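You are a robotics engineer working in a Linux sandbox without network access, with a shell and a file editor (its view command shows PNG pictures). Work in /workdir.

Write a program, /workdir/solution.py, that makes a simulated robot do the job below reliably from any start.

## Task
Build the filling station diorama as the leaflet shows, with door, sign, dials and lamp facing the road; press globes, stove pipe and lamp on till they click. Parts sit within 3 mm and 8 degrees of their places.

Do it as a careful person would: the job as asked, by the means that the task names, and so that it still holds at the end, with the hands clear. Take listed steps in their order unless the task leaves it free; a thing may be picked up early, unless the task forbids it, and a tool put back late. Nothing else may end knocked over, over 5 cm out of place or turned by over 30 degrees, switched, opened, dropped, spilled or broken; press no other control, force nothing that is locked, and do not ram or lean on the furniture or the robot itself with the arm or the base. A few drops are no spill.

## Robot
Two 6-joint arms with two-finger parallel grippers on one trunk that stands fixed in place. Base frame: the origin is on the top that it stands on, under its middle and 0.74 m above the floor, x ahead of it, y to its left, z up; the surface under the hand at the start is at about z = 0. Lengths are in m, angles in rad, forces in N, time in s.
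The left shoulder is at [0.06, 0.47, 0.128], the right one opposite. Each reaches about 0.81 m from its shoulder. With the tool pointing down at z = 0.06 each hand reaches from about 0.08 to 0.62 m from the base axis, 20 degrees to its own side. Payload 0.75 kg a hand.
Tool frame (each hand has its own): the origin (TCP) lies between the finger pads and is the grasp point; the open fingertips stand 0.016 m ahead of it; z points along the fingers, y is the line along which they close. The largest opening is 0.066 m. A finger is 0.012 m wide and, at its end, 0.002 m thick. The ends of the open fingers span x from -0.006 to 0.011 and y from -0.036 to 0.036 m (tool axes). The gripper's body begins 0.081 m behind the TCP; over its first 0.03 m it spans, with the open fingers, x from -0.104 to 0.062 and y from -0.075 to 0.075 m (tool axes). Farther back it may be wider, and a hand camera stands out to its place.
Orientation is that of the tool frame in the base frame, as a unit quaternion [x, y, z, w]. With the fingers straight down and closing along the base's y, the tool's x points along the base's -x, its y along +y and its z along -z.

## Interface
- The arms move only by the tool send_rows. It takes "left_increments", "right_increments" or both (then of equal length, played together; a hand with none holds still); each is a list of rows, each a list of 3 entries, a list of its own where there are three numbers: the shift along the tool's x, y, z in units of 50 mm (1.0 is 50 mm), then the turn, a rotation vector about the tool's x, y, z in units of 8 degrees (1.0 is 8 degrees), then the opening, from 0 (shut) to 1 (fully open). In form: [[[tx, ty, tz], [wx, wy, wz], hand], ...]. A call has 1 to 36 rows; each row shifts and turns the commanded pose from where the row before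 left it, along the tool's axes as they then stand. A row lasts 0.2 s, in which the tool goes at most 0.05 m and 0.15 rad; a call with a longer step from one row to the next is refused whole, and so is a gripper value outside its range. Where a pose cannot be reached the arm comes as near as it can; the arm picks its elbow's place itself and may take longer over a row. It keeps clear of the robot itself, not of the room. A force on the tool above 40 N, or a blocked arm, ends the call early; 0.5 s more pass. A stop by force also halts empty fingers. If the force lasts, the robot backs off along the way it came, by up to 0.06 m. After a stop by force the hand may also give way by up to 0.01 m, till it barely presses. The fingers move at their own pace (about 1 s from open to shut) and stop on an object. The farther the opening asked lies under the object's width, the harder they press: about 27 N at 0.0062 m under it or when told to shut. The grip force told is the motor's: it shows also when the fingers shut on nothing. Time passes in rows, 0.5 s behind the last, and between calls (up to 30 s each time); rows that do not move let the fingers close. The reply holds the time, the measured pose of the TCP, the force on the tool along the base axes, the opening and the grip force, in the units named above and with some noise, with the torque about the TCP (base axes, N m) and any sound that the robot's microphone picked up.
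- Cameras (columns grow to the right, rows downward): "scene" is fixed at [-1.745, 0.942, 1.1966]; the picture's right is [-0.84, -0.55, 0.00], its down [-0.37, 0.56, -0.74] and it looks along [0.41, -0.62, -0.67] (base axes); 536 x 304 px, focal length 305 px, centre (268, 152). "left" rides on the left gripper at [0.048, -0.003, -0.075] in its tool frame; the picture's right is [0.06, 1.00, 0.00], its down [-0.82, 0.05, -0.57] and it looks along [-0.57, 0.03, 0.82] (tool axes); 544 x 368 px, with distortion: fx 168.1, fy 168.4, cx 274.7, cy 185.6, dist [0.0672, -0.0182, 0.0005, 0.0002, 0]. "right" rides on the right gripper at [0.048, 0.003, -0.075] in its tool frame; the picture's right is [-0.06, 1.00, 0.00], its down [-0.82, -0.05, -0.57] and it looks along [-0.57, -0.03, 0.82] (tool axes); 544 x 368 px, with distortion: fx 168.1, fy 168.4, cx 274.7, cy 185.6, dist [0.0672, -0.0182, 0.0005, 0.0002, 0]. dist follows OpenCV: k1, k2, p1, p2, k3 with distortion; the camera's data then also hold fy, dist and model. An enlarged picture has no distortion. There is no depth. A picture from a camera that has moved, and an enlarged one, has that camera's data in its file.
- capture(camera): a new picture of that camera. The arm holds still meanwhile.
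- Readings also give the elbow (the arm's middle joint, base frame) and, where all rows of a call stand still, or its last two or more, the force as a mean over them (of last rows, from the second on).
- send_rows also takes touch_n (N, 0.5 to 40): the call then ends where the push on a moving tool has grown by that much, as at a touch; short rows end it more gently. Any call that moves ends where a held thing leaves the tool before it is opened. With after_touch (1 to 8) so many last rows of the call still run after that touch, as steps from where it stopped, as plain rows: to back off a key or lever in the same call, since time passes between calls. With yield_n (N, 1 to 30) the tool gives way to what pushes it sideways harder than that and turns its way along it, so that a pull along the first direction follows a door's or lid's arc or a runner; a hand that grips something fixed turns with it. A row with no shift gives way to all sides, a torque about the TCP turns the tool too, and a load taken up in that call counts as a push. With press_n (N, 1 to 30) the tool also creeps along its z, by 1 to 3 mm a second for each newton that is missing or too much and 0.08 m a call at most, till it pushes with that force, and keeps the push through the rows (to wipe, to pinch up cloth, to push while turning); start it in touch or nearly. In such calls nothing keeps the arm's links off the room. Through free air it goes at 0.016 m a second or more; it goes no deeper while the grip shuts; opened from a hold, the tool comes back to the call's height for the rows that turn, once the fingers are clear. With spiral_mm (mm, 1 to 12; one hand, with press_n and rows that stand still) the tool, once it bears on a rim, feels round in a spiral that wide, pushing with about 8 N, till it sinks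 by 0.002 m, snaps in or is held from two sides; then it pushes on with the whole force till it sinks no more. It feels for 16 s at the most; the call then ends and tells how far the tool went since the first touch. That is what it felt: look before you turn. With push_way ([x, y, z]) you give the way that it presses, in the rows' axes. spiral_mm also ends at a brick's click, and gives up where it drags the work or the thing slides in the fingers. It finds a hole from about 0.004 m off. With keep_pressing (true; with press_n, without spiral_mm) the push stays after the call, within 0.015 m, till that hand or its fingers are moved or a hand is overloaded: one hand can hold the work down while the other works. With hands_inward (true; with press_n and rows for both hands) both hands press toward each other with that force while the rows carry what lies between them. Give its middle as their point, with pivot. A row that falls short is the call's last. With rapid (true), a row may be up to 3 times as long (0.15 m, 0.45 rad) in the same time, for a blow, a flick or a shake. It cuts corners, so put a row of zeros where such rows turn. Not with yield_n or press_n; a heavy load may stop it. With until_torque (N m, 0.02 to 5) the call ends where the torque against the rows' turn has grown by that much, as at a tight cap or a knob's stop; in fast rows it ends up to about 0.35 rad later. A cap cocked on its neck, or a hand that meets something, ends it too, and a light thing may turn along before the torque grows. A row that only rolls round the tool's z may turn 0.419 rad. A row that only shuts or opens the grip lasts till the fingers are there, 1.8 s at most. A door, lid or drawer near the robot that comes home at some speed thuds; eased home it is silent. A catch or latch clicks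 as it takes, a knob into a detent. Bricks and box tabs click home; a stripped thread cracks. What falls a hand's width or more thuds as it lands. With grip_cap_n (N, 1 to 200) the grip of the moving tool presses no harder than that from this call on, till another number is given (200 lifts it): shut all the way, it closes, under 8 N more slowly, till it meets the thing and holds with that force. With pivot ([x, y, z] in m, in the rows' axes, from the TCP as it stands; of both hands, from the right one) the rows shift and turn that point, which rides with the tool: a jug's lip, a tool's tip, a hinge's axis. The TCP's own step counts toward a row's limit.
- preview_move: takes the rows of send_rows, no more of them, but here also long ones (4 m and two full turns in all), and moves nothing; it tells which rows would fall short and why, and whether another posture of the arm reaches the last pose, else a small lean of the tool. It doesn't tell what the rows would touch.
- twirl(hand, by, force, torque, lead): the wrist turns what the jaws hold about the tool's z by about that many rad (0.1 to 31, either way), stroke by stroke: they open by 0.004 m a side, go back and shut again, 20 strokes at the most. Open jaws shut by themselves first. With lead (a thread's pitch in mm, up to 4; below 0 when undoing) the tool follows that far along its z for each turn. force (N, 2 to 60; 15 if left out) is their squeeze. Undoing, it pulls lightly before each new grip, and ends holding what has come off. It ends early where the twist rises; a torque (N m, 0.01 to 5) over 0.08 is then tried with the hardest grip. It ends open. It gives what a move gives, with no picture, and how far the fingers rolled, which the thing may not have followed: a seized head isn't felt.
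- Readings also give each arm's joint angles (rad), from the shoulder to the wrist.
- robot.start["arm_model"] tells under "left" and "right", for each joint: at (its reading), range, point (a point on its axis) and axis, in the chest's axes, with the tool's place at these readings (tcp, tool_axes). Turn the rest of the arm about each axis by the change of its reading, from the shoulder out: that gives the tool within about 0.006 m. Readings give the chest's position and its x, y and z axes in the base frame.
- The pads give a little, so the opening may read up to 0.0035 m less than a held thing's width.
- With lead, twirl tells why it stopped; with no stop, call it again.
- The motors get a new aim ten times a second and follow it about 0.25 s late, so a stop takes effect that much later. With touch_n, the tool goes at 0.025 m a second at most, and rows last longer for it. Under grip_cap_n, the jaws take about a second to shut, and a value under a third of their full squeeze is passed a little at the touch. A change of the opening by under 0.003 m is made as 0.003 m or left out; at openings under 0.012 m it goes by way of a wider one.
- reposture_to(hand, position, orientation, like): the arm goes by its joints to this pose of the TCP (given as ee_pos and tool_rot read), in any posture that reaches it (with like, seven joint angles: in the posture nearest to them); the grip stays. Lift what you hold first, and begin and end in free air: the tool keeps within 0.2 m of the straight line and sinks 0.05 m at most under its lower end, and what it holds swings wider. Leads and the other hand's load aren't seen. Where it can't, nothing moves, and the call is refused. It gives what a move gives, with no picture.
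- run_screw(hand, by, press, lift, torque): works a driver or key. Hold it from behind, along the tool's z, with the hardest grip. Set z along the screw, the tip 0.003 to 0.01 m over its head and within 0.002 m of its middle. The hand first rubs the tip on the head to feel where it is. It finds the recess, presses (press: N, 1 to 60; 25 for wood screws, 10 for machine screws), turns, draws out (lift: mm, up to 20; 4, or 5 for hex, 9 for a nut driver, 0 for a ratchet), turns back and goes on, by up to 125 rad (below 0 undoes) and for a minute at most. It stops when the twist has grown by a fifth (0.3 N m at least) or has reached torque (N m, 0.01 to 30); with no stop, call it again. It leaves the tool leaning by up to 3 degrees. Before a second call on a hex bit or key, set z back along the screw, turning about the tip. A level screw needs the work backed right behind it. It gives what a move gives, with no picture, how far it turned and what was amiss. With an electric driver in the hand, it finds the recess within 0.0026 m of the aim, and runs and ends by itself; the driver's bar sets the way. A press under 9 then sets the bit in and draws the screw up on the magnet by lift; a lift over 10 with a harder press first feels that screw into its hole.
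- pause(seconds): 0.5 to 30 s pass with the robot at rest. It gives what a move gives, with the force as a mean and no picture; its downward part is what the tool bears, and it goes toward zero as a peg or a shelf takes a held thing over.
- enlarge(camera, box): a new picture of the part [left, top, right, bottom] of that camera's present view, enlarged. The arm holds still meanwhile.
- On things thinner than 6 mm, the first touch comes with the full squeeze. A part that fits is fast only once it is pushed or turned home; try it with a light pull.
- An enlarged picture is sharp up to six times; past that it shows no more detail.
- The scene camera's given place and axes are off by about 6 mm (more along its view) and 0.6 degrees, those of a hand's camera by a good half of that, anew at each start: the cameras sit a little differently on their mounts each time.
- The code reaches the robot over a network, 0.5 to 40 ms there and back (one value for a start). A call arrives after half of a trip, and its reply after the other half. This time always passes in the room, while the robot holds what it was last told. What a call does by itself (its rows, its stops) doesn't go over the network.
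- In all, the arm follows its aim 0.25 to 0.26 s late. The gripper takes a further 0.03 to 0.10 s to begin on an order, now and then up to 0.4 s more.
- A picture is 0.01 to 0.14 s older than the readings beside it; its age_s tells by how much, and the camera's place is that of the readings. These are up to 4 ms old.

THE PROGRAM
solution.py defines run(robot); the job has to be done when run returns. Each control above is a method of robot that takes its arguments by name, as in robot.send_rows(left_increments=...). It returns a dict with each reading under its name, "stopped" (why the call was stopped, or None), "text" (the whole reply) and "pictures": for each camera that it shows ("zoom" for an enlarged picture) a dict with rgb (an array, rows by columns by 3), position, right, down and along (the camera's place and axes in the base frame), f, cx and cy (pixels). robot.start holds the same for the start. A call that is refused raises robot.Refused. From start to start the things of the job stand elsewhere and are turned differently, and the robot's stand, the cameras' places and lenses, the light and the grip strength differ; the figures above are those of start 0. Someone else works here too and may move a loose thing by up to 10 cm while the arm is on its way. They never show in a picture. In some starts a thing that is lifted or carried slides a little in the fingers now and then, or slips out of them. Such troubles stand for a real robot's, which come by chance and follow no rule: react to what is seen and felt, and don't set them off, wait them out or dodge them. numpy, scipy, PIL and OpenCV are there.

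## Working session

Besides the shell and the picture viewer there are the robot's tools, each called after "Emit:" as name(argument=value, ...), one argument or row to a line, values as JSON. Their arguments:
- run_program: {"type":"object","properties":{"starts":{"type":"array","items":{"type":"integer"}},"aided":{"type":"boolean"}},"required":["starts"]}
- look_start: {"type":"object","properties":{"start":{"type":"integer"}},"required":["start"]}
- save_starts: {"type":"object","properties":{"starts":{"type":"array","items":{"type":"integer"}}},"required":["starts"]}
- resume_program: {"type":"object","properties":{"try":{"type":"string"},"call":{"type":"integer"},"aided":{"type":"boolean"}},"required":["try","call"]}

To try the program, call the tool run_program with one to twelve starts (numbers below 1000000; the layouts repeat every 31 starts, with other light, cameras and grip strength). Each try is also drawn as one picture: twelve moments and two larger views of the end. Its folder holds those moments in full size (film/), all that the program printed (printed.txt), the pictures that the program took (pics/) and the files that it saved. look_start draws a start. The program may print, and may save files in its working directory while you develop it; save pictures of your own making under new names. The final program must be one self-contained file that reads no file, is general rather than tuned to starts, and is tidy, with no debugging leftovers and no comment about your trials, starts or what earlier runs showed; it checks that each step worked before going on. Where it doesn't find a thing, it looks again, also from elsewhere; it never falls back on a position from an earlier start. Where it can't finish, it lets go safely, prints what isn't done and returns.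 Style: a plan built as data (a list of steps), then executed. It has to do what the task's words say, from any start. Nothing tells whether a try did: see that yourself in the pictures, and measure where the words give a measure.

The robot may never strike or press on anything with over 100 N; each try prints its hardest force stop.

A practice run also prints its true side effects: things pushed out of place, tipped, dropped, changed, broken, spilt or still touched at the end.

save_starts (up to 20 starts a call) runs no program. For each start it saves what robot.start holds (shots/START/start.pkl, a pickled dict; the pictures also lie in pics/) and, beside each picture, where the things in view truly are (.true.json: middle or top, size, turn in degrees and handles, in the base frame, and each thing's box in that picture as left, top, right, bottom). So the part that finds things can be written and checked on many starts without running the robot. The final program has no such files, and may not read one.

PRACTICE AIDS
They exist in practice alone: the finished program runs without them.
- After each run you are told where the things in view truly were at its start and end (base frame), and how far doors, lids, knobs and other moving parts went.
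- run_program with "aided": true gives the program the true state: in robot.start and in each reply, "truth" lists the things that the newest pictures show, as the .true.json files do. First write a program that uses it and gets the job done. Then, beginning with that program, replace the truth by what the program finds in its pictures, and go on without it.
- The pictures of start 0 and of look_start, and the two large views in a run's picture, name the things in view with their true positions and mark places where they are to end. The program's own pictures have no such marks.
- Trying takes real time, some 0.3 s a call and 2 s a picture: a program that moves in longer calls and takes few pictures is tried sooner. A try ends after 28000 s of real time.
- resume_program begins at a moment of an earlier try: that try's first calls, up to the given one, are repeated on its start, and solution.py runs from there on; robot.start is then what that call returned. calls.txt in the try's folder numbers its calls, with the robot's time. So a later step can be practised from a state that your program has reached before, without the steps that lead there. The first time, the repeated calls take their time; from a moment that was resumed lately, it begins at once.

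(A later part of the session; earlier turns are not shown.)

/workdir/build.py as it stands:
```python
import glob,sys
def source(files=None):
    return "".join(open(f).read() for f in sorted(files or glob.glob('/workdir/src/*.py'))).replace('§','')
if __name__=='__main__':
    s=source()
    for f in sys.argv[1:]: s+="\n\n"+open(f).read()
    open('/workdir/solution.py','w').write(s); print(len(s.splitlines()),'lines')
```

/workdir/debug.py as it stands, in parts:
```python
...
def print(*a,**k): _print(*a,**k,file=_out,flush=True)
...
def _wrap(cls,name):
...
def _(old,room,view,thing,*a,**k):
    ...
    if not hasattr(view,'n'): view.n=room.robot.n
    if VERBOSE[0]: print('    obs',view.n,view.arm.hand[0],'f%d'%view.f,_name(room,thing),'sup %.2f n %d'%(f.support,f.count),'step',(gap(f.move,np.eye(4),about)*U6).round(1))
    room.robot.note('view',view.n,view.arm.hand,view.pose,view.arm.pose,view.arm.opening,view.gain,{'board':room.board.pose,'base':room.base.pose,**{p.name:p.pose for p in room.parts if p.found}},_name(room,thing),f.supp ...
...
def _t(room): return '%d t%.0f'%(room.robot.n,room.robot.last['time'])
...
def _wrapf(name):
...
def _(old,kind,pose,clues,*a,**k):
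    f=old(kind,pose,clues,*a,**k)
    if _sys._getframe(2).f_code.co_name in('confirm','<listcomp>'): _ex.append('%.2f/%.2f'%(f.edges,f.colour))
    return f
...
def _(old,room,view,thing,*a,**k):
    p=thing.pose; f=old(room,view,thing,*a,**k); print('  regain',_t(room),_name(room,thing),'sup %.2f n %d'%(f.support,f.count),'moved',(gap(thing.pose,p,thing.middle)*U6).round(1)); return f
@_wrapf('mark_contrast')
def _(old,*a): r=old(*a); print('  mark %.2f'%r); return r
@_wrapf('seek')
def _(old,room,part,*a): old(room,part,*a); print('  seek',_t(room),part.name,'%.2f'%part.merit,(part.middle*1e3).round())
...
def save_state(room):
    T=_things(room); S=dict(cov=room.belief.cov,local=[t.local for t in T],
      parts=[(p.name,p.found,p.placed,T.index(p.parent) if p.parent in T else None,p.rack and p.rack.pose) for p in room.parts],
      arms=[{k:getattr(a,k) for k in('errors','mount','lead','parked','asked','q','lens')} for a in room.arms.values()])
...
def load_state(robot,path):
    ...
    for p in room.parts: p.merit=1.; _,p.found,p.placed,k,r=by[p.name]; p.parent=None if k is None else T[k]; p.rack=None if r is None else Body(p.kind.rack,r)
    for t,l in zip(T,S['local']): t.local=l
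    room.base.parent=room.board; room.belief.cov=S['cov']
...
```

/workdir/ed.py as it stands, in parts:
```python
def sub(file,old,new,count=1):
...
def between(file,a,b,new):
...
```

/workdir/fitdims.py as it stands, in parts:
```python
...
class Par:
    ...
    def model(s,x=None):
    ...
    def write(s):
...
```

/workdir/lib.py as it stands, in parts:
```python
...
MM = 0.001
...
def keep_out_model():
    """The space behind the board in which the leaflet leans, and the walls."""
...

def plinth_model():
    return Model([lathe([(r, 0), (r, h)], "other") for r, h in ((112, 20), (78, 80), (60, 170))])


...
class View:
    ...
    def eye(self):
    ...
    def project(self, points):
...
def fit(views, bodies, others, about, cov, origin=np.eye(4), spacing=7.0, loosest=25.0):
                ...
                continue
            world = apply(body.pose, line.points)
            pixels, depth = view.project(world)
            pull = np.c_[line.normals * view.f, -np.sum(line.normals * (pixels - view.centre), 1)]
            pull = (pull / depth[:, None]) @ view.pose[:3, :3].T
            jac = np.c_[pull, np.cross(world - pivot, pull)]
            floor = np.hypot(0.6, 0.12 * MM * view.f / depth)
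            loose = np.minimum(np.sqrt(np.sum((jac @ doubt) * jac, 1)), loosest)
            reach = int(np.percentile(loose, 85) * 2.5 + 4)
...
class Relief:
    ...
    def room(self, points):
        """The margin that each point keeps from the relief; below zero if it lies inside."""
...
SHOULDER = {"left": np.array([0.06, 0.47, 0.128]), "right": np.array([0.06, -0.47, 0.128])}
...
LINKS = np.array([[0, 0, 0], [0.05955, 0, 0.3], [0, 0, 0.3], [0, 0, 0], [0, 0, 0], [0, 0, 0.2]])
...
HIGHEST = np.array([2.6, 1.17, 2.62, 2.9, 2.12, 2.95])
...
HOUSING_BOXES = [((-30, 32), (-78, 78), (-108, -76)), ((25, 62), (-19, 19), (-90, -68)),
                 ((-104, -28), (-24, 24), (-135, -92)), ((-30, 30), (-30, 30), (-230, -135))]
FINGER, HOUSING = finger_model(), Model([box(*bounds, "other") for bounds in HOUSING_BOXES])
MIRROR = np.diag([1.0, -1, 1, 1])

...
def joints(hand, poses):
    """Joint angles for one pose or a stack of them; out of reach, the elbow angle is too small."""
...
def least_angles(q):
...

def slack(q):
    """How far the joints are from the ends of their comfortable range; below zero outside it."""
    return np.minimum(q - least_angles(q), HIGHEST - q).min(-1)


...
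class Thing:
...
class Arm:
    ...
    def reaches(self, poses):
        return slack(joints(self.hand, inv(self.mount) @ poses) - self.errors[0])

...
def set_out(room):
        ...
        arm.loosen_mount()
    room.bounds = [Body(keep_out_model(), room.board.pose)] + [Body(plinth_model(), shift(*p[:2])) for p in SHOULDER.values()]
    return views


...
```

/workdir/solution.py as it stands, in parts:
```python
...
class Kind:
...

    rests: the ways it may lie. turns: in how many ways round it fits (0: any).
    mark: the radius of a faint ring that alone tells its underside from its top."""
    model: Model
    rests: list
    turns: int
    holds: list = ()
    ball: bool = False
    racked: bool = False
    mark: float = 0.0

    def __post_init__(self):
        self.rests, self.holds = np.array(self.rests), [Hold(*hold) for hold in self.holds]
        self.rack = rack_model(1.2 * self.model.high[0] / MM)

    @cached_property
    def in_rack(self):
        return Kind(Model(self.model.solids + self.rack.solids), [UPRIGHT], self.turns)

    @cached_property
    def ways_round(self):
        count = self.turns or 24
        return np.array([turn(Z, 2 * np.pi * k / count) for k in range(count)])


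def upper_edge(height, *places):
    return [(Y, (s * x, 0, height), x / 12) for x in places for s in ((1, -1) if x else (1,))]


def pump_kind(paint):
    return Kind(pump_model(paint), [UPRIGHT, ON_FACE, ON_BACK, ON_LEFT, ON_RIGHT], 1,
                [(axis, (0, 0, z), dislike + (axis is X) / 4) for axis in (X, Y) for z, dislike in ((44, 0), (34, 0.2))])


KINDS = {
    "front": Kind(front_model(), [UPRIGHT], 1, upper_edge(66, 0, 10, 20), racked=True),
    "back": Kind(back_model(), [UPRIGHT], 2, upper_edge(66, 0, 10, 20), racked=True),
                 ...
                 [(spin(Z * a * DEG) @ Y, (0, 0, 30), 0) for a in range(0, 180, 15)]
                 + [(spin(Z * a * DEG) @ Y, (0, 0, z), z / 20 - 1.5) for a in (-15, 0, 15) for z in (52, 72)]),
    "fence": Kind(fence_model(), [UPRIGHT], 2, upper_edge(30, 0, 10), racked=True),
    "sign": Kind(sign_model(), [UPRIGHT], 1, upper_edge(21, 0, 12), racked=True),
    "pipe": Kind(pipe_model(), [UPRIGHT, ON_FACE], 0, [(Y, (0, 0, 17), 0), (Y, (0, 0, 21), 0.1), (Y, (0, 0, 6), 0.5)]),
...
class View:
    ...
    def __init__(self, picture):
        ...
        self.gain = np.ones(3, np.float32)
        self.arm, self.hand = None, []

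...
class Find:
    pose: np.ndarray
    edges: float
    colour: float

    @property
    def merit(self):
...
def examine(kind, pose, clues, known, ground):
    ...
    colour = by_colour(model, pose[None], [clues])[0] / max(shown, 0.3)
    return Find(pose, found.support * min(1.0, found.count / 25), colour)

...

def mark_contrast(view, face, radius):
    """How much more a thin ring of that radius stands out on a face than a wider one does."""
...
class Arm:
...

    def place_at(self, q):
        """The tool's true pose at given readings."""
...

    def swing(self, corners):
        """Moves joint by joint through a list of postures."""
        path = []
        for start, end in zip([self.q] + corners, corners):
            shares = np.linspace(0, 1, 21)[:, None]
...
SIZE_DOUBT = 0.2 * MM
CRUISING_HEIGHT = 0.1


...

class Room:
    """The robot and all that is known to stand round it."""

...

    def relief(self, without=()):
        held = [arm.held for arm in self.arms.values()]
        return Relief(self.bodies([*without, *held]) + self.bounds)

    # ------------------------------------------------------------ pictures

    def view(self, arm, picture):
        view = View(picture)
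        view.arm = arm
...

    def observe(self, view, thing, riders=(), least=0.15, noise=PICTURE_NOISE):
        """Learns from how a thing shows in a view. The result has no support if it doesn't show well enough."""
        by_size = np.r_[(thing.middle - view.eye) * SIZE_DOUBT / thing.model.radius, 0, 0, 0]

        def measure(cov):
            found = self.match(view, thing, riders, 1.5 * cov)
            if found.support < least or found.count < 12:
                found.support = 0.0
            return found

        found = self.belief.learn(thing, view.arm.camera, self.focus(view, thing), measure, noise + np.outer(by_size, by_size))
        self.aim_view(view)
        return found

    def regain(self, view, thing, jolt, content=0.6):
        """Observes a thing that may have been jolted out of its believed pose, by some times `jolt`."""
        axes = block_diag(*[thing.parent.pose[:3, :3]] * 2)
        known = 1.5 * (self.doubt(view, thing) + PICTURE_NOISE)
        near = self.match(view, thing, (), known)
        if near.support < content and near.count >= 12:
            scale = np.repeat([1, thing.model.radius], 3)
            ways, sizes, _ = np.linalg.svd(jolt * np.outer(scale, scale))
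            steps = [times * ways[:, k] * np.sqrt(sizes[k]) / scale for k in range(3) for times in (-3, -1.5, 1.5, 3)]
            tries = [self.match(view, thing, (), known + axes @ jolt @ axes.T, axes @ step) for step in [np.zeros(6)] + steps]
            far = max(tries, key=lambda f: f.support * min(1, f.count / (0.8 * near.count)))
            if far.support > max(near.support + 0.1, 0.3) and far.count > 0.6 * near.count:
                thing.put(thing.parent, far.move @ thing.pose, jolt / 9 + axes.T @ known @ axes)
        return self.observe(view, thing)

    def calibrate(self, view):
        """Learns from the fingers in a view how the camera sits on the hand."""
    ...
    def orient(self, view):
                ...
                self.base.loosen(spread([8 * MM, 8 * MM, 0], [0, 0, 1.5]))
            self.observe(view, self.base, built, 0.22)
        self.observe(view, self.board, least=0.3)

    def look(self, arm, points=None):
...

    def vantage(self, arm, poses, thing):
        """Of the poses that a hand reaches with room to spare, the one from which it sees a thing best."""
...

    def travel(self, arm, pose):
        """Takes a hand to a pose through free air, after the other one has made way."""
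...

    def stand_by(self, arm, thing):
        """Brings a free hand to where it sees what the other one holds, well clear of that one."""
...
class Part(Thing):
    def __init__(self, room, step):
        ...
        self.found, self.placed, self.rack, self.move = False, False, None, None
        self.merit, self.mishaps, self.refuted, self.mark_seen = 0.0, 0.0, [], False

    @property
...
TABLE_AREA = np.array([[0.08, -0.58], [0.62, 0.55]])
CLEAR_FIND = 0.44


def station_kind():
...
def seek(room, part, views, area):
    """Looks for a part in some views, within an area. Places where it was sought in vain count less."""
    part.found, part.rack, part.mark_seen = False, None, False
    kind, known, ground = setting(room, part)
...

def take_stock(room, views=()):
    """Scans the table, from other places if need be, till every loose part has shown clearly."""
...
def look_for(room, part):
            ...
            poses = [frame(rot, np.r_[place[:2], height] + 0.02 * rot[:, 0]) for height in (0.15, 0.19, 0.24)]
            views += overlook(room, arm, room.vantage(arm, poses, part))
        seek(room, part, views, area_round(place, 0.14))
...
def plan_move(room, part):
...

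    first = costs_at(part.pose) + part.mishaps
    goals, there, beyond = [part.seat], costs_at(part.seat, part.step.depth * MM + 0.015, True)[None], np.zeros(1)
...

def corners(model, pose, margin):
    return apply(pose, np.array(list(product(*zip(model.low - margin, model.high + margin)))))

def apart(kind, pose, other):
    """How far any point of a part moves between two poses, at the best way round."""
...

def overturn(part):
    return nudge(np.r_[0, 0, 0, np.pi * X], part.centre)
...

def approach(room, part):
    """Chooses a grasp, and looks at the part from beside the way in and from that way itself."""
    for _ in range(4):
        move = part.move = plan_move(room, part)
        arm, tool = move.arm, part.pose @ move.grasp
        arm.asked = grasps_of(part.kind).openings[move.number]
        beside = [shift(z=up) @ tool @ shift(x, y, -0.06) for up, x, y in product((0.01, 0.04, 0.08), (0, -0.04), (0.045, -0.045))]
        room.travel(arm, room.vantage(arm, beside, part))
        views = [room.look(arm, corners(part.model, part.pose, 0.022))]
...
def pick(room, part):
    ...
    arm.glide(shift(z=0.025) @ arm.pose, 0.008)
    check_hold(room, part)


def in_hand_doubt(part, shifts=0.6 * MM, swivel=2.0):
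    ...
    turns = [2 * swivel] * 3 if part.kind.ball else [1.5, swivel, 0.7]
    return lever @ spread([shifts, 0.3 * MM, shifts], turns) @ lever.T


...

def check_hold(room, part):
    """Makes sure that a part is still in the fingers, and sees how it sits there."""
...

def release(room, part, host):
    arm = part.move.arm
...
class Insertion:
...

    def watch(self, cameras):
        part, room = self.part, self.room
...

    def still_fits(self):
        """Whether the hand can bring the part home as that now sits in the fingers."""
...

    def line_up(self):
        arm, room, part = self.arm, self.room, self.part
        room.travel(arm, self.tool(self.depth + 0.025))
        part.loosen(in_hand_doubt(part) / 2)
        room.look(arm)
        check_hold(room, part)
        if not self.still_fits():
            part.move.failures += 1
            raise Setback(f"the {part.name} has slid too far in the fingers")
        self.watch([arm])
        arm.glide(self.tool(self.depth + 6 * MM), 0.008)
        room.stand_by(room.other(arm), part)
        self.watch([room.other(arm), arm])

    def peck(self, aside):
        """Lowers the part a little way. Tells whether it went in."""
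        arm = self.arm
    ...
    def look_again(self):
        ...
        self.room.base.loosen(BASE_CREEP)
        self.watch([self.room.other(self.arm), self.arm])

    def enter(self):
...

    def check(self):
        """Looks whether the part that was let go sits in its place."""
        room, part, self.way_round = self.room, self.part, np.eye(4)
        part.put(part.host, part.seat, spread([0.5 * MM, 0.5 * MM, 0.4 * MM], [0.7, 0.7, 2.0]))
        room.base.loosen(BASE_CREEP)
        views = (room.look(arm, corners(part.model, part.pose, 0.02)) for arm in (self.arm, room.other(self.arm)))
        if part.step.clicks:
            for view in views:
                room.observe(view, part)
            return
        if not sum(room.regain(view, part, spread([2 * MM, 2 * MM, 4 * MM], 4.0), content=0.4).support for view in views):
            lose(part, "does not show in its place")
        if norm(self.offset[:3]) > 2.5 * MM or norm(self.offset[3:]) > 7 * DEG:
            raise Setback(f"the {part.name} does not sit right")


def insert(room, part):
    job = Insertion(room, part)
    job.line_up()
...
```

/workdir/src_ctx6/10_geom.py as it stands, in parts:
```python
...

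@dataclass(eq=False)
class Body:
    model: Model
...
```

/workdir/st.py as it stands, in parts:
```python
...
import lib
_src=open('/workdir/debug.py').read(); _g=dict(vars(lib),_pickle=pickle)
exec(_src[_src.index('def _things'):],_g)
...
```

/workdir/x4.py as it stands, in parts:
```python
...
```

View /workdir/v/a.png

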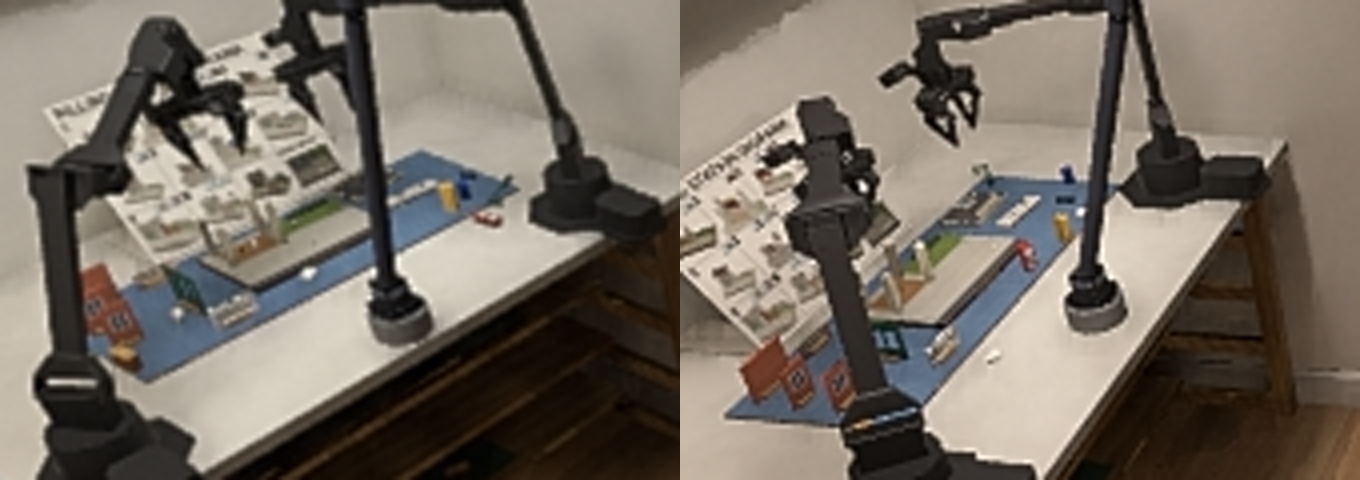

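```bash
cd /workdir && cat ed.py && sed -n 1,58p src/10_geom.py && python - <<'E'
from ed import *
# --- mast
sub('20','''def plinth_model():
    return Model([lathe([(r, 0), (r, h)], "other") for r, h in ((112, 20), (78, 80), (60, 170))])''',
'''def trunk_model():
    """The mast at the origin, and the plinths of the two arms."""
    tiers = [(0, 0, 65, 100), (0, 0, 32, 700)] + [(60, y, r, h) for y in (-470, 470) for r, h in ((112, 20), (78, 80), (60, 170))]
    return Model([lathe([(r, 0), (r, h)], "other", (x, y, 0)) for x, y, r, h in tiers])''')
sub('60','''[Body(keep_out_model(), room.board.pose)] + [Body(plinth_model(), shift(*p[:2])) for p in SHOULDER.values()]''','''[Body(keep_out_model(), room.board.pose), Body(trunk_model(), np.eye(4))]''')
sub('40','''def slack(q):
    """How far the joints are from the ends of their comfortable range; below zero outside it."""
    return np.minimum(q - least_angles(q), HIGHEST - q).min(-1)
''','''def forearm(hand, q):
    """Points along the forearm, from the elbow to the wrist."""
    waist, lift, bend = (q[..., k, None] for k in range(3))
    length = np.linspace(0, LINKS[2, 2], 9)
    out = LINKS[1, 2] * np.sin(lift) + LINKS[1, 0] * np.cos(lift) + length * np.sin(lift + bend)
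    up = LINKS[1, 2] * np.cos(lift) - LINKS[1, 0] * np.sin(lift) + length * np.cos(lift + bend)
    return SHOULDER[hand] + np.stack([out * np.cos(waist), out * np.sin(waist), up], -1)


def off_mast(hand, q):
    """The room that the forearm has beside the mast."""
    return np.linalg.norm(forearm(hand, q)[..., :2], axis=-1).min(-1) - 0.07


def slack(hand, q):
    """How far the joints are from the ends of their comfortable range; below zero outside it."""
    return np.minimum(np.minimum(q - least_angles(q), HIGHEST - q).min(-1), 6 * off_mast(hand, q) - 0.1)
''')
sub('40','''MIRROR = ''','''HALO = Model([box(*(np.add(span, (-25, 25)) for span in bounds), "other") for bounds in HOUSING_BOXES + [(25, 35, (-76, 0))]
              if np.ndim(bounds[0])])
MIRROR = ''') if 0 else None
sub('40','''MIRROR = ''','''HALO = Model([box(*np.add(bounds, (-25, 25)), "other") for bounds in HOUSING_BOXES + [((-25, 25), (-35, 35), (-76, 0))]])
MIRROR = ''')
sub('50','return slack(joints(','return slack(self.hand, joints(')
# --- vision
sub('30','''            world = apply(body.pose, line.points)
            pixels, depth = view.project(world)
            pull = np.c_[line.normals * view.f, -np.sum(line.normals * (pixels - view.centre), 1)]
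            pull = (pull / depth[:, None]) @ view.pose[:3, :3].T
            jac = np.c_[pull, np.cross(world - pivot, pull)]
            floor = np.hypot(0.6, 0.12 * MM * view.f / depth)
''','''            pixels, jac, floor = leverage(view, body, line, pivot)
''')
sub('30','''@dataclass
class Fit:''','''def leverage(view, body, line, pivot):
    """An outline's pixels, how far they shift for a step of the body about a point, and their noise."""
    world = apply(body.pose, line.points)
    pixels, depth = view.project(world)
    pull = np.c_[line.normals * view.f, -np.sum(line.normals * (pixels - view.centre), 1)]
    pull = (pull / depth[:, None]) @ view.pose[:3, :3].T
    return pixels, np.c_[pull, np.cross(world - pivot, pull)], np.hypot(0.6, 0.12 * MM * view.f / depth)


@dataclass
class Fit:''')
E
sed -i 's/room.bounds=.*/room.bounds=[Body(keep_out_model(),room.board.pose),Body(trunk_model(),np.eye(4))]/' debug.py; grep -n "slack(" src/*.py t*.py | grep -v "def slack" | cut -c1-120
```

```text
def sub(file,old,new,count=1):
    p='/workdir/src/'+file if not file.startswith('/') else file
    import glob; p=glob.glob(p+'*')[0] if not p.endswith('.py') else p
    s=open(p).read(); assert s.count(old)>=1,(file,old[:60]); assert count!=1 or s.count(old)==1,('many',file,old[:60]); open(p,'w').write(s.replace(old,new))
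def between(file,a,b,new):
    import glob; p=glob.glob('/workdir/src/'+file+'*')[0]; s=open(p).read(); i=s.index(a); j=len(s) if b is None else s.index(b,i+1); open(p,'w').write(s[:i]+new+s[j:])

# ---------------------------------------------------------------- poses (4 x 4 matrices)

def frame(rot=np.eye(3), pos=(0, 0, 0)):
    out = np.zeros(np.broadcast_shapes(rot.shape[:-2], np.shape(pos)[:-1]) + (4, 4))
    out[..., :3, :3], out[..., :3, 3], out[..., 3, 3] = rot, pos, 1
    return out


def shift(x=0.0, y=0.0, z=0.0):
    return frame(pos=(x, y, z))


def spin(vector):
    return cv2.Rodrigues(np.array(vector, float))[0]


def turn(axis, angle):
    return frame(spin(np.asarray(axis) * angle))


def rotvec(rot):
    return Rotation.from_matrix(rot[..., :3, :3]).as_rotvec()


def inv(pose):
    back = pose[..., :3, :3].swapaxes(-1, -2)
    return frame(back, -(back @ pose[..., :3, 3:])[..., 0])


def apply(pose, points):
    """One point or a list of them, moved by one pose or by each of a stack."""
    offset = pose[..., :3, 3] if np.ndim(points) == 1 else pose[..., None, :3, 3]
    return np.asarray(points) @ pose[..., :3, :3].swapaxes(-1, -2) + offset


def unit(v):
    return v / (np.linalg.norm(v, axis=-1, keepdims=True) + 1e-15)


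def norm(v):
    return float(np.linalg.norm(v))


def nudge(step, about):
    """The motion that shifts the point `about` by step[:3] and turns by step[3:] around it."""
    rot = spin(step[3:])
    return frame(rot, about + step[:3] - rot @ about)


def gap(new, old, about):
    """The step for which nudge(step, about) @ old is new."""
    move = new @ inv(old)
    return np.r_[apply(move, about) - about, rotvec(move)]


def carry(offset):
    """Turns a small step about one point into the same step about a point `offset` from it."""
src/50_arm.py:85:        return slack(self.hand, joints(self.hand, inv(self.mount) @ poses) - self.errors[0])
```

```bash
cd /workdir && python - <<'E'
from ed import *
# ---- kinds
between('25','''    rests: the ways it may lie.''','def upper_edge','''    rests: the ways it may lie. turns: in how many ways round it fits (0: any).
    mark: the radius of a faint ring that alone tells its underside from its top.
    printed: the spans of x and z (mm) in which its front is printed and its back is plain.
    rolls: how far (degrees) it may roll about its own axis between the pads."""
    model: Model
    rests: list
    turns: int
    holds: list = ()
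    ball: bool = False
    racked: bool = False
    mark: float = 0.0
    printed: tuple = ()
    rolls: float = 0.0

    def __post_init__(self):
        self.rests, self.holds = np.array(self.rests), [Hold(*hold) for hold in self.holds]
        self.rack = rack_model(1.2 * self.model.high[0] / MM)
        self.ways_round = np.array([turn(Z, 2 * np.pi * k / (self.turns or 24)) for k in range(self.turns or 24)])
        self.reverse = nudge(np.r_[0, 0, 0, np.pi * X], self.model.middle) if self.mark else turn(Z, np.pi * bool(self.printed))
        self.look_alikes = np.concatenate([self.ways_round, self.reverse @ self.ways_round])

    @cached_property
    def in_rack(self):
        return Kind(Model(self.model.solids + self.rack.solids), [UPRIGHT], self.turns)


''')
sub('25','for z, dislike in ((44, 0), (34, 0.2))])','for z, dislike in ((44, 0), (34, 0.2))],\n                printed=((-6.5, 6.5), (9, 49)))')
sub('25','front_model(), [UPRIGHT], 1, upper_edge(66, 0, 10, 20), racked=True)','front_model(), [UPRIGHT], 1, upper_edge(66, 0, 10, 20), racked=True, printed=((15, 35), (22, 70)))')
sub('25','upper_edge(21, 0, 12), racked=True)','upper_edge(21, 0, 12), racked=True, printed=((-30, 30), (13, 26)))')
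sub('25','for z in (52, 72)]),','for z in (52, 72)], rolls=5.0),')
# ---- evidence for the way round
between('35','def mark_contrast',None,'''# ---------------------------------------------------------------- telling look-alike sides apart

def by_mark(kind, pose, view):
    """How much the end of a part that a view shows, with its ring or without, speaks for that pose."""
    sight = apply(inv(pose), view.eye) - kind.model.middle
    if abs(unit(sight)[2]) < 0.5 or view.f * MM / norm(sight) < 2:
        return 0.0
    face, angle = pose @ shift(z=kind.model.high[2] * (sight[2] > 0)), np.arange(36) * np.pi / 18
    circle = np.c_[np.cos(angle), np.sin(angle), 0 * angle]
    centres = np.insert(lattice([[-1, -1], [1.1, 1.1]], 0.2) * MM, 2, 0, axis=1)

    def ridge(size):
        rings = (size + np.array([-0.5, 0, 0.5]) * MM)[:, None, None] * circle
        light = np.log(view.colours(view.project(apply(face, centres[:, None, None] + rings))[0]).sum(-1) + 20)
        bend = light[:, 0] - 2 * light[:, 1] + light[:, 2]
        return np.abs(bend.reshape(len(centres), 12, 3).mean(2)).mean(1).max()

    contrast = ridge(kind.mark) / (ridge(1.5 * kind.mark) + 0.005)
    return -np.sign(sight[2]) * np.interp(contrast, [1.1, 1.4, 2.0], [-0.5, 0, 2.0])


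def by_print(kind, pose, view, screens):
    """How much the face of a part that a view shows, printed or plain, speaks for that pose."""
    sight = apply(inv(pose), view.eye) - kind.model.middle
    x, z = np.meshgrid(*(np.arange(low, high, 0.5) * MM for low, high in kind.printed))
    points = apply(pose, np.c_[x.ravel(), np.full(x.size, np.sign(sight[1]) * kind.model.high[1]), z.ravel()])
    pixels, reach = view.project(points)[0], np.linalg.norm(points - view.eye, axis=1)
    free = view.inside(pixels) & (cast(screens + view.hand, view.eye, unit(points - view.eye))[0] > reach - 2 * MM)
    free = cv2.erode(np.uint8(free).reshape(x.shape), np.ones((13, 13))) > 0
    squareness = abs(unit(sight)[1])
    if free.mean() < 0.4 or squareness < 0.17:
        return 0.0
    tones = tone(view.colours(pixels)).reshape(*x.shape, 3)
    pattern = np.linalg.norm(cv2.GaussianBlur(tones, (0, 0), 1.5) - cv2.GaussianBlur(tones, (0, 0), 6), axis=2)
    weight = free.mean() * np.interp(view.f * MM / norm(sight) * np.sqrt(squareness), [0.45, 0.95], [0, 1])
    return -np.sign(sight[1]) * weight * np.clip(np.log(np.median(pattern[free]) / 0.027 + 0.01), -1, 1.2)


def by_sides(kind, pose, view, screens):
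    """How much a view speaks for a part's pose and against the reversed one."""
    return by_mark(kind, pose, view) if kind.mark else by_print(kind, pose, view, screens) if kind.printed else 0.0
''')
sub('35','''    edges: float
    colour: float
''','''    edges: float
    colour: float
    shape: float = 0.0
''')
sub('35','found.count / 25), colour)','found.count / 25), colour, found.shape)')
# ---- room
sub('55','CRUISING_HEIGHT = 0.1\n','CLEAR_SHAPE = 0.68\nCRUISING_HEIGHT = 0.1\n')
sub('55','''    def relief(self, without=()):
        held = [arm.held for arm in self.arms.values()]
        return Relief(self.bodies([*without, *held]) + self.bounds)
''','''    def relief(self, without=()):
        held = [arm.held for arm in self.arms.values()]
        return Relief(self.bodies([*without, *held]) + self.bounds)

    def obstacles(self, arm):
        """The relief of all that a hand has to keep clear of, the other hand included."""
        return Relief(self.bodies([arm.held]) + self.bounds + [Body(HALO, self.other(arm).pose)])
''')
between('55','    def observe(self','    def calibrate','''    def observe(self, view, thing, riders=(), least=0.15, noise=PICTURE_NOISE):
        """Learns from how a thing shows in a view. The result has no support if it doesn't show well enough."""
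        def measure(cov):
            found = self.match(view, thing, riders, 1.5 * cov)
            if found.count < 12 or found.shape < (0.45 if found.support >= least else CLEAR_SHAPE):
                found.support = 0.0
            return found

        found = self.belief.learn(thing, view.arm.camera, self.focus(view, thing), measure, noise + by_size(view, thing))
        self.aim_view(view)
        return found

    def regain(self, view, thing, jolt):
        """Observes a thing that may have been jolted out of its believed pose, by some times `jolt`."""
        axes = block_diag(*[thing.parent.pose[:3, :3]] * 2)
        known = 1.5 * (self.doubt(view, thing) + PICTURE_NOISE)
        near = self.match(view, thing, (), known)
        if near.shape < 0.8 and near.count >= 12:
            scale = np.repeat([1, thing.model.radius], 3)
            ways, sizes, _ = np.linalg.svd(jolt * np.outer(scale, scale))
            steps = [times * ways[:, k] * np.sqrt(sizes[k]) / scale for k in range(3) for times in (-3, -1.5, 1.5, 3)]
            tries = [self.match(view, thing, (), known + axes @ jolt @ axes.T, axes @ step) for step in [np.zeros(6)] + steps]
            far = max(tries, key=lambda f: (f.shape + f.support / 2) * min(1, f.count / (0.8 * near.count)))
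            if far.shape > max(near.shape + 0.15, CLEAR_SHAPE) and far.support > near.support and far.count > 0.7 * near.count:
                thing.put(thing.parent, far.move @ thing.pose, jolt / 9 + axes.T @ known @ axes)
        return self.observe(view, thing)

''')
sub('55','''class Room:
''','''def by_size(view, thing):
    """The noise that a thing's doubtful size brings into its distance from the camera."""
    step = np.r_[(thing.middle - view.eye) * SIZE_DOUBT / thing.model.radius, 0, 0, 0]
    return np.outer(step, step)


def corners(model, pose, margin):
    return apply(pose, np.array(list(product(*zip(model.low - margin, model.high + margin)))))


class Room:
''')
between('55','    def vantage(self','    def travel','''    def vantage(self, arm, poses, thing, doubt):
        """Of the poses that a hand reaches with room to spare, the one whose view would best settle a doubt."""
        points, needs = self.bulk(arm)
        poses, other, body = np.array(poses), self.other(arm), Body(thing.model, thing.pose)
        room = (self.obstacles(arm).room(apply(poses, points)) - needs).min(1)
        limbs = forearm(arm.hand, arm.aim(poses))[:, :, None] - forearm(other.hand, other.q)
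        apart = np.linalg.norm(limbs, axis=3).min((1, 2)) - 0.13
        ease = np.min([room / (8 * MM), arm.reaches(poses) / 0.02, apart / 0.01, np.ones(len(poses))], 0)
        view, levers = View(arm.lens), np.array([carry(p - thing.middle)[:3] for p in corners(thing.model, thing.pose, 0)])
        view.f, view.centre, view.size = 3 * view.f, 3 * view.centre, 3 * view.size
        known = np.linalg.inv(doubt + PICTURE_NOISE)

        def doubt_left(pose):
            view.pose, view.hand = pose @ arm.camera.local, fingers(pose, arm.asked) + gripper(other.pose, other.opening)
            line = outline(view, body, self.bodies([thing]), 9.0)
            _, jac, floor = leverage(view, body, line, thing.middle)
            seen = np.linalg.inv((jac.T * line.weights / (16 * floor ** 2)) @ jac + known / 100)
            left = np.linalg.inv(known + np.linalg.inv(seen + PICTURE_NOISE + by_size(view, thing)))
            return np.sum(levers @ left * levers)

        return min(poses[ease == ease.max()], key=doubt_left)

    def route(self, arm, goal):
        """Postures that lead to a goal posture, rising as far as it takes to keep clear."""
        points, needs = self.bulk(arm)
        relief, end, best = self.obstacles(arm), arm.place_at(goal), (-np.inf, None)
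        least = [max(CRUISING_HEIGHT - apply(pose, points)[:, 2].min(), 0) for pose in (arm.pose, end)]
        least = np.array(least) * (norm((end - arm.pose)[:2, 3]) > 0.1)
        for rise in np.maximum(sorted(product((0, 0.04, 0.08, 0.13, 0.19), repeat=2), key=sum), least):
            stops = [arm.above(pose, up) for up, pose in zip(rise, (arm.pose, end)) if up > 0.01] + [goal]
            path = np.concatenate([np.linspace(a, b, int(np.abs(b - a).max() / 0.02) + 2) for a, b in zip([arm.q] + stops, stops)])
            poses = arm.place_at(path)
            room = np.minimum((relief.room(apply(poses, points)) - needs / 2).min(1), off_mast(arm.hand, path))
            to_start, to_end = (np.linalg.norm(poses[:, :3, 3] - p[:3, 3], axis=1) for p in (arm.pose, end))
            wanted = np.minimum(np.minimum(room[0] + 0.2 * to_start, room[-1] + 0.2 * to_end) - 4 * MM, 10 * MM)
            spare = (room - wanted).min()
            if spare > best[0] and not np.any((room < 0) & (wanted > 4 * MM)):
                best = spare, stops
            if spare >= 0:
                break
        if best[1] is None:
            raise Setback(f"the {arm.hand} arm finds no clear way")
        return best[1]

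''')
between('55','    def stand_by',None,'''    def stand_by(self, arm, thing, doubt):
        """Brings a free hand to where it best sees what the other one holds."""
        side = np.sign(SHOULDER[arm.hand][1])
        poses = [facing(thing.middle, thing.middle + [out * np.cos(angle), side * out * np.sin(angle), up])
                 for angle, out, up in product(np.array([75, 105, 130, 150, 170]) * DEG, (0.13, 0.17, 0.23), (0.05, 0.1, 0.15))]
        pose = self.vantage(arm, [arm.pose] + poses, thing, doubt)
        if norm(pose - arm.pose) > 0:
            arm.swing(self.route(arm, arm.aim(pose)))
''')
sub('50','''    def place_at(self, q):''','''    def above(self, pose, height):
        """The readings with the tool higher up; it leans away from the shoulder as far as it takes to get there."""
        across = unit(np.cross(pose[:3, 3] - SHOULDER[self.hand], Z))
        q = self.aim(np.array([nudge(np.r_[height * Z, lean * DEG * across], pose[:3, 3]) @ pose for lean in range(0, 41, 8)]))
        q = q[np.argmax(np.minimum(slack(self.hand, q), 0))]
        return np.clip(q, least_angles(q), HIGHEST)

    def place_at(self, q):''')
sub('50','def swing(self, corners):','def swing(self, stops):')
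sub('50','zip([self.q] + corners, corners)','zip([self.q] + stops, stops)')
# ---- parts
sub('58','''        self.merit, self.mishaps, self.refuted, self.mark_seen = 0.0, 0.0, [], False
''','''        self.merit, self.odds, self.mishaps, self.refuted = 0.0, 0.0, 0.0, []

    def weigh(self, evidence):
        """Adds to the odds against the part's being reversed. Tells whether the belief had to be reversed."""
        wrong, self.odds = self.odds + evidence < 0, abs(self.odds + evidence)
        if wrong:
            self.local = self.local @ self.kind.reverse
        return wrong

    @property
    def rise(self):
        """How far the part has to be lifted to be free."""
        return max(self.step.depth * MM * (self.parent is self.host) + 0.012, 0.025)
''')
between('60','    part.found, part.rack, part.mark_seen','def take_stock','''    part.found, part.rack, part.odds = False, None, 0.0
    kind, known, ground = setting(room, part)
    clues = [Clues(view, known) for view in views]
    finds = search(kind, clues, known, ground, area, 3 + 5 * kind.ball + len(part.refuted))
    merits = [f.merit - 0.25 * sum(norm(apply(f.pose, part.centre) - place) < 0.015 for place in part.refuted) for f in finds]
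    part.merit = max(merits, default=0.0)
    if part.merit > 0.3:
        lay(room, part, finds[np.argmax(merits)].pose)
        for c in best_clues(part.model, part.pose, clues, 5 * bool(part.kind.printed)):
            part.weigh(by_sides(part.kind, examine(kind, part.pose, c, known, ground).pose, c.view, known))


''')
sub('60','room.vantage(arm, poses, part)','room.vantage(arm, poses, part, LOOSE_DOUBT)')
sub('60','CLEAR_FIND = 0.44\n','CLEAR_FIND = 0.44\nLOOSE_DOUBT = spread(2 * MM, 5.0)\n')
sub('65','first = costs_at(part.pose) + part.mishaps','first = costs_at(part.pose, part.rise) + part.mishaps')
between('70','def corners','def apart','')
between('70','def overturn','def approach','''def reversed_in(room, part, view):
    """Looks at a part's telling sides. Tells whether it turns out to be the other way round than believed."""
    return part.weigh(by_sides(part.kind, part.pose, view, room.bodies([part, part.rack])))


def confirm(room, part, views):
    """Weighs how a part is believed to lie against other ways, in close views. Tells whether the belief stands."""
    if part.parent is part.host:
        if not room.regain(views[-1], part, LOOSE_DOUBT).support:
            lose(part, "is not where it was put")
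        return True
    kind, known, ground = setting(room, part)
    clues = [Clues(view, known) for view in views]
    rivals = [part.pose] + [f.pose for f in search(kind, clues[-1:], known, ground, area_round(part.middle, 0.025), 1)]
    finds = [[examine(kind, pose, c, known, ground) for c in clues] for pose in rivals]
    merits = np.array([np.mean([f.merit for f in row]) for row in finds]) + 0.06 * (np.arange(len(rivals)) == 0)
    best = finds[merits.argmax()][-1]
    if merits.max() < 0.46 or best.shape < 0.5:
        part.refuted.append(part.middle)
        lose(part, "is not where it was thought to be")
    pose = min(best.pose @ part.kind.look_alikes, key=lambda pose: norm(pose - part.pose))
    stands = apart(part.kind, pose, part.pose) < 10 * MM
    lay(room, part, pose)
    part.merit, part.odds = merits.max(), part.odds * stands
    room.observe(views[-1], part)
    return not reversed_in(room, part, views[-1]) and stands


''')
sub('70','room.vantage(arm, beside, part)','room.vantage(arm, beside, part, LOOSE_DOUBT)')
sub('70','''    approach(room, part)
    grasp(room, part)
    arm = part.move.arm
    arm.glide(shift(z=0.025) @ arm.pose, 0.008)
    check_hold(room, part)
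''','''    approach(room, part)
    arm, rise = part.move.arm, part.rise
    grasp(room, part)
    arm.glide(shift(z=rise) @ arm.pose, 0.008)
    check_hold(room, part, room.snap(arm, corners(part.model, part.pose, 0.012)))
''')
sub('70','''    return lever @ spread([shifts, 0.3 * MM, shifts], turns) @ lever.T
''','''    roll = np.r_[0, 0, 0, part.local[:3, 2] * part.kind.rolls * DEG]
    return lever @ spread([shifts, 0.3 * MM, shifts], turns) @ lever.T + np.outer(roll, roll)
''')
between('70','def check_hold','def release','''def check_hold(room, part, view):
    """Makes sure that a part is still in the fingers, and sees how it sits there. Tells whether it showed."""
    move = part.move
    if not holds(move.arm):
        raise Setback(f"the {part.name} has left the fingers")
    shown = room.regain(view, part, in_hand_doubt(part, 4 * MM, 10.0)).support > 0
    if shown and reversed_in(room, part, view):
        move.goal = move.origin = move.origin @ part.kind.reverse
        move.final = False
        raise Setback(f"the {part.name} is held the wrong way round")
    return shown


''')
sub('70','''        check_hold(room, part)
    for attempt''','''        check_hold(room, part, room.snap(arm, corners(part.model, part.pose, 0.012)))
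    for attempt''')
between('75','    def watch','    def still_fits','''    def watch(self, arm):
        """Measures the held part against its seat with one hand's camera. Tells whether both showed."""
        part, room = self.part, self.room
        place = part.seat @ shift(z=self.depth / 2)
        view = room.look(arm, np.concatenate([corners(part.model, part.pose, 0.01), corners(part.model, place, 0.015)]))
        seat_shows = view.oriented if part.host is room.base else room.observe(view, part.host).support > 0
        return check_hold(room, part, view) and seat_shows

    def watch_with_both(self):
        if not sum(self.watch(arm) for arm in (self.room.other(self.arm), self.arm)):
            raise Setback(f"the {self.part.name} does not show over its place")

''')
between('75','    def line_up','    def peck','''    def line_up(self):
        arm, room, part = self.arm, self.room, self.part
        room.travel(arm, self.tool(self.depth + 0.025))
        part.loosen(in_hand_doubt(part, MM))
        room.look(arm)
        self.watch(arm)
        room.stand_by(room.other(arm), part, 4 * room.belief.relative(part, part.host, part.middle)[1])
        self.watch(room.other(arm))
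        if not self.still_fits():
            part.move.failures += 1
            raise Setback(f"the {part.name} has slid too far in the fingers")
        arm.glide(self.tool(self.depth + 6 * MM), 0.008)
        part.loosen(in_hand_doubt(part) / 8)
        self.watch_with_both()

''')
sub('75','''        self.watch([self.room.other(self.arm), self.arm])
''','''        self.watch_with_both()
''')
between('75','    def check(self)','def insert','''    def check(self):
        """Looks whether the part that was let go sits in its place."""
        room, part, self.way_round = self.room, self.part, np.eye(4)
        part.put(part.host, part.seat, spread([0.5 * MM, 0.5 * MM, 0.4 * MM], [0.7, 0.7, 2.0]))
        room.base.loosen(BASE_CREEP)
        for arm in room.other(self.arm), self.arm:
            view = room.look(arm, corners(part.model, part.pose, 0.02))
            found = room.observe(view, part) if part.step.clicks else room.regain(view, part, spread([2 * MM, 2 * MM, 4 * MM], 4.0))
            if found.shape > CLEAR_SHAPE:
                reversed_in(room, part, view)
                break
        if not found.support and not part.step.clicks:
            lose(part, "does not show in its place")
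        if norm(self.offset[:3]) > 2.5 * MM or norm(self.offset[3:]) > 7 * DEG:
            raise Setback(f"the {part.name} does not sit right")


''')
sub('55','''            self.observe(view, self.base, built, 0.22)
        self.observe(view, self.board, least=0.3)
''','''            found = self.observe(view, self.base, built, 0.22)
        view.oriented = found.support > 0
        self.observe(view, self.board, least=0.3)
''')
sub('30','self.arm, self.hand = None, []','self.arm, self.hand, self.oriented = None, [], False')
E
python - <<'E'
s=open('/workdir/debug.py').read()
s=s.replace("'sup %.2f n %d'%(f.support,f.count),'step'","'sup %.2f sh %.2f n %d'%(f.support,f.shape,f.count),'step'")
s=s.replace("'sup %.2f n %d'%(f.support,f.count),'moved'","'sup %.2f sh %.2f n %d'%(f.support,f.shape,f.count),'moved'")
s=s.replace("""@_wrapf('mark_contrast')
def _(old,*a): r=old(*a); print('  mark %.2f'%r); return r
""","""@_wrap(Part,'weigh')
def _(old,p,e):
    r=old(p,e)
    if e: print('  weigh',p.name,'%.2f -> %.2f'%(e,p.odds),'REVERSED' if r else '')
    return r
@_wrap(Room,'stand_by')
def _(old,room,arm,t,d):
    old(room,arm,t,d); w=arm.pose[:3,3]-t.middle; print('  stand_by',_t(room),arm.hand,'az %.0f out %.0f up %.0f'%(np.degrees(np.arctan2(w[1],w[0])),norm(w[:2])*1e3,w[2]*1e3))
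""")
s=s.replace("_ex.append('%.2f/%.2f'%(f.edges,f.colour))","_ex.append('%.2f/%.2f/%.2f'%(f.edges,f.colour,f.shape))")
s=s.replace("p.rack and p.rack.pose) for p in room.parts],","p.rack and p.rack.pose) for p in room.parts],odds=[p.odds for p in room.parts],")
s=s.replace("    for t,l in zip(T,S['local'])","    for p,o in zip(room.parts,S.get('odds',[])): p.odds=o\n    for t,l in zip(T,S['local'])")
open('/workdir/debug.py','w').write(s)
E
python build.py debug.py x4.py; python -m pyflakes solution.py 2>/dev/null | head; cat t20.py | head -40
```

```text
2572 lines
"offline planner test on true layouts (lying parts: random yaw)"
from rp import *
def world(st,rng):
    r=Replay('011_start1'); room=Room(r); B=true_board(st)
    room.board.put(None,B,np.zeros((6,6))); room.base.put(room.board,B@shift(y=.01),np.zeros((6,6)))
    room.bounds=[Body(keep_out_model(),B)]+[Body(plinth_model(),shift(*p[:2])) for p in SHOULDER.values()]
    T=truth(st); G=Relief([room.board,room.base])
    for s in PLAN:
        p=Part(room,s); room.parts.append(p); t=[x for x in T if x['name']==TN[s.kind]]
        if not t: continue
        t=t[0]; T.remove(t); K=p.kind
        if t.get('tilt',0)<30: rot=spin(Z*t['yaw']*DEG)
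        else: rot=spin(Z*rng.uniform(0,7))@K.rests[rng.integers(1,len(K.rests)-(s.kind in('globe','counter')))]
        pose=frame(rot,t['centre']-rot@K.model.middle)
        p.put(room.board,pose if K.racked else settle(K.model,pose,G),np.zeros((6,6))); p.found=True
        if K.racked: p.rack=Body(K.rack,pose)
    return room
def desc(T): return 'tilt %2.0f az %4.0f cam %s'%(np.degrees(np.arccos(-T[2,2])),np.degrees(np.arctan2(T[1,2],T[0,2])),'up' if T[2,0]>0 else 'lo')
if __name__=='__main__':
  for st in eval(sys.argv[1]):
    room=world(st,np.random.default_rng(st)); out=[]
    for p in room.parts:
        if p.found:
          s=''; t=time.time()
          for k in range(4):
            try: m=plan_move(room,p)
            except Setback as e: s+=' FAIL'; break
            s+=f' {m.arm.hand[0]}{m.cost:.1f}'+(f' [{desc(p.pose@m.grasp)} > {desc(m.goal@m.grasp)} up{m.goal[2,2]:.0f}]' if len(sys.argv)>2 else '')
            p.put(room.board,m.goal,np.zeros((6,6)))
            if m.final: break
          if len(sys.argv)>2: print(p.name.ljust(20),s,'%.1fs'%(time.time()-t))
          out.append(p.name[:5]+s)
        p.put(p.host,p.seat,np.zeros((6,6))); p.placed=p.found=True
    if len(sys.argv)==2: print(st,'|'.join(o for o in out if 'FAIL' in o or o.count('.')>1 or float((re.findall(r'\d+\.\d',o) or [0])[0])>11))
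```

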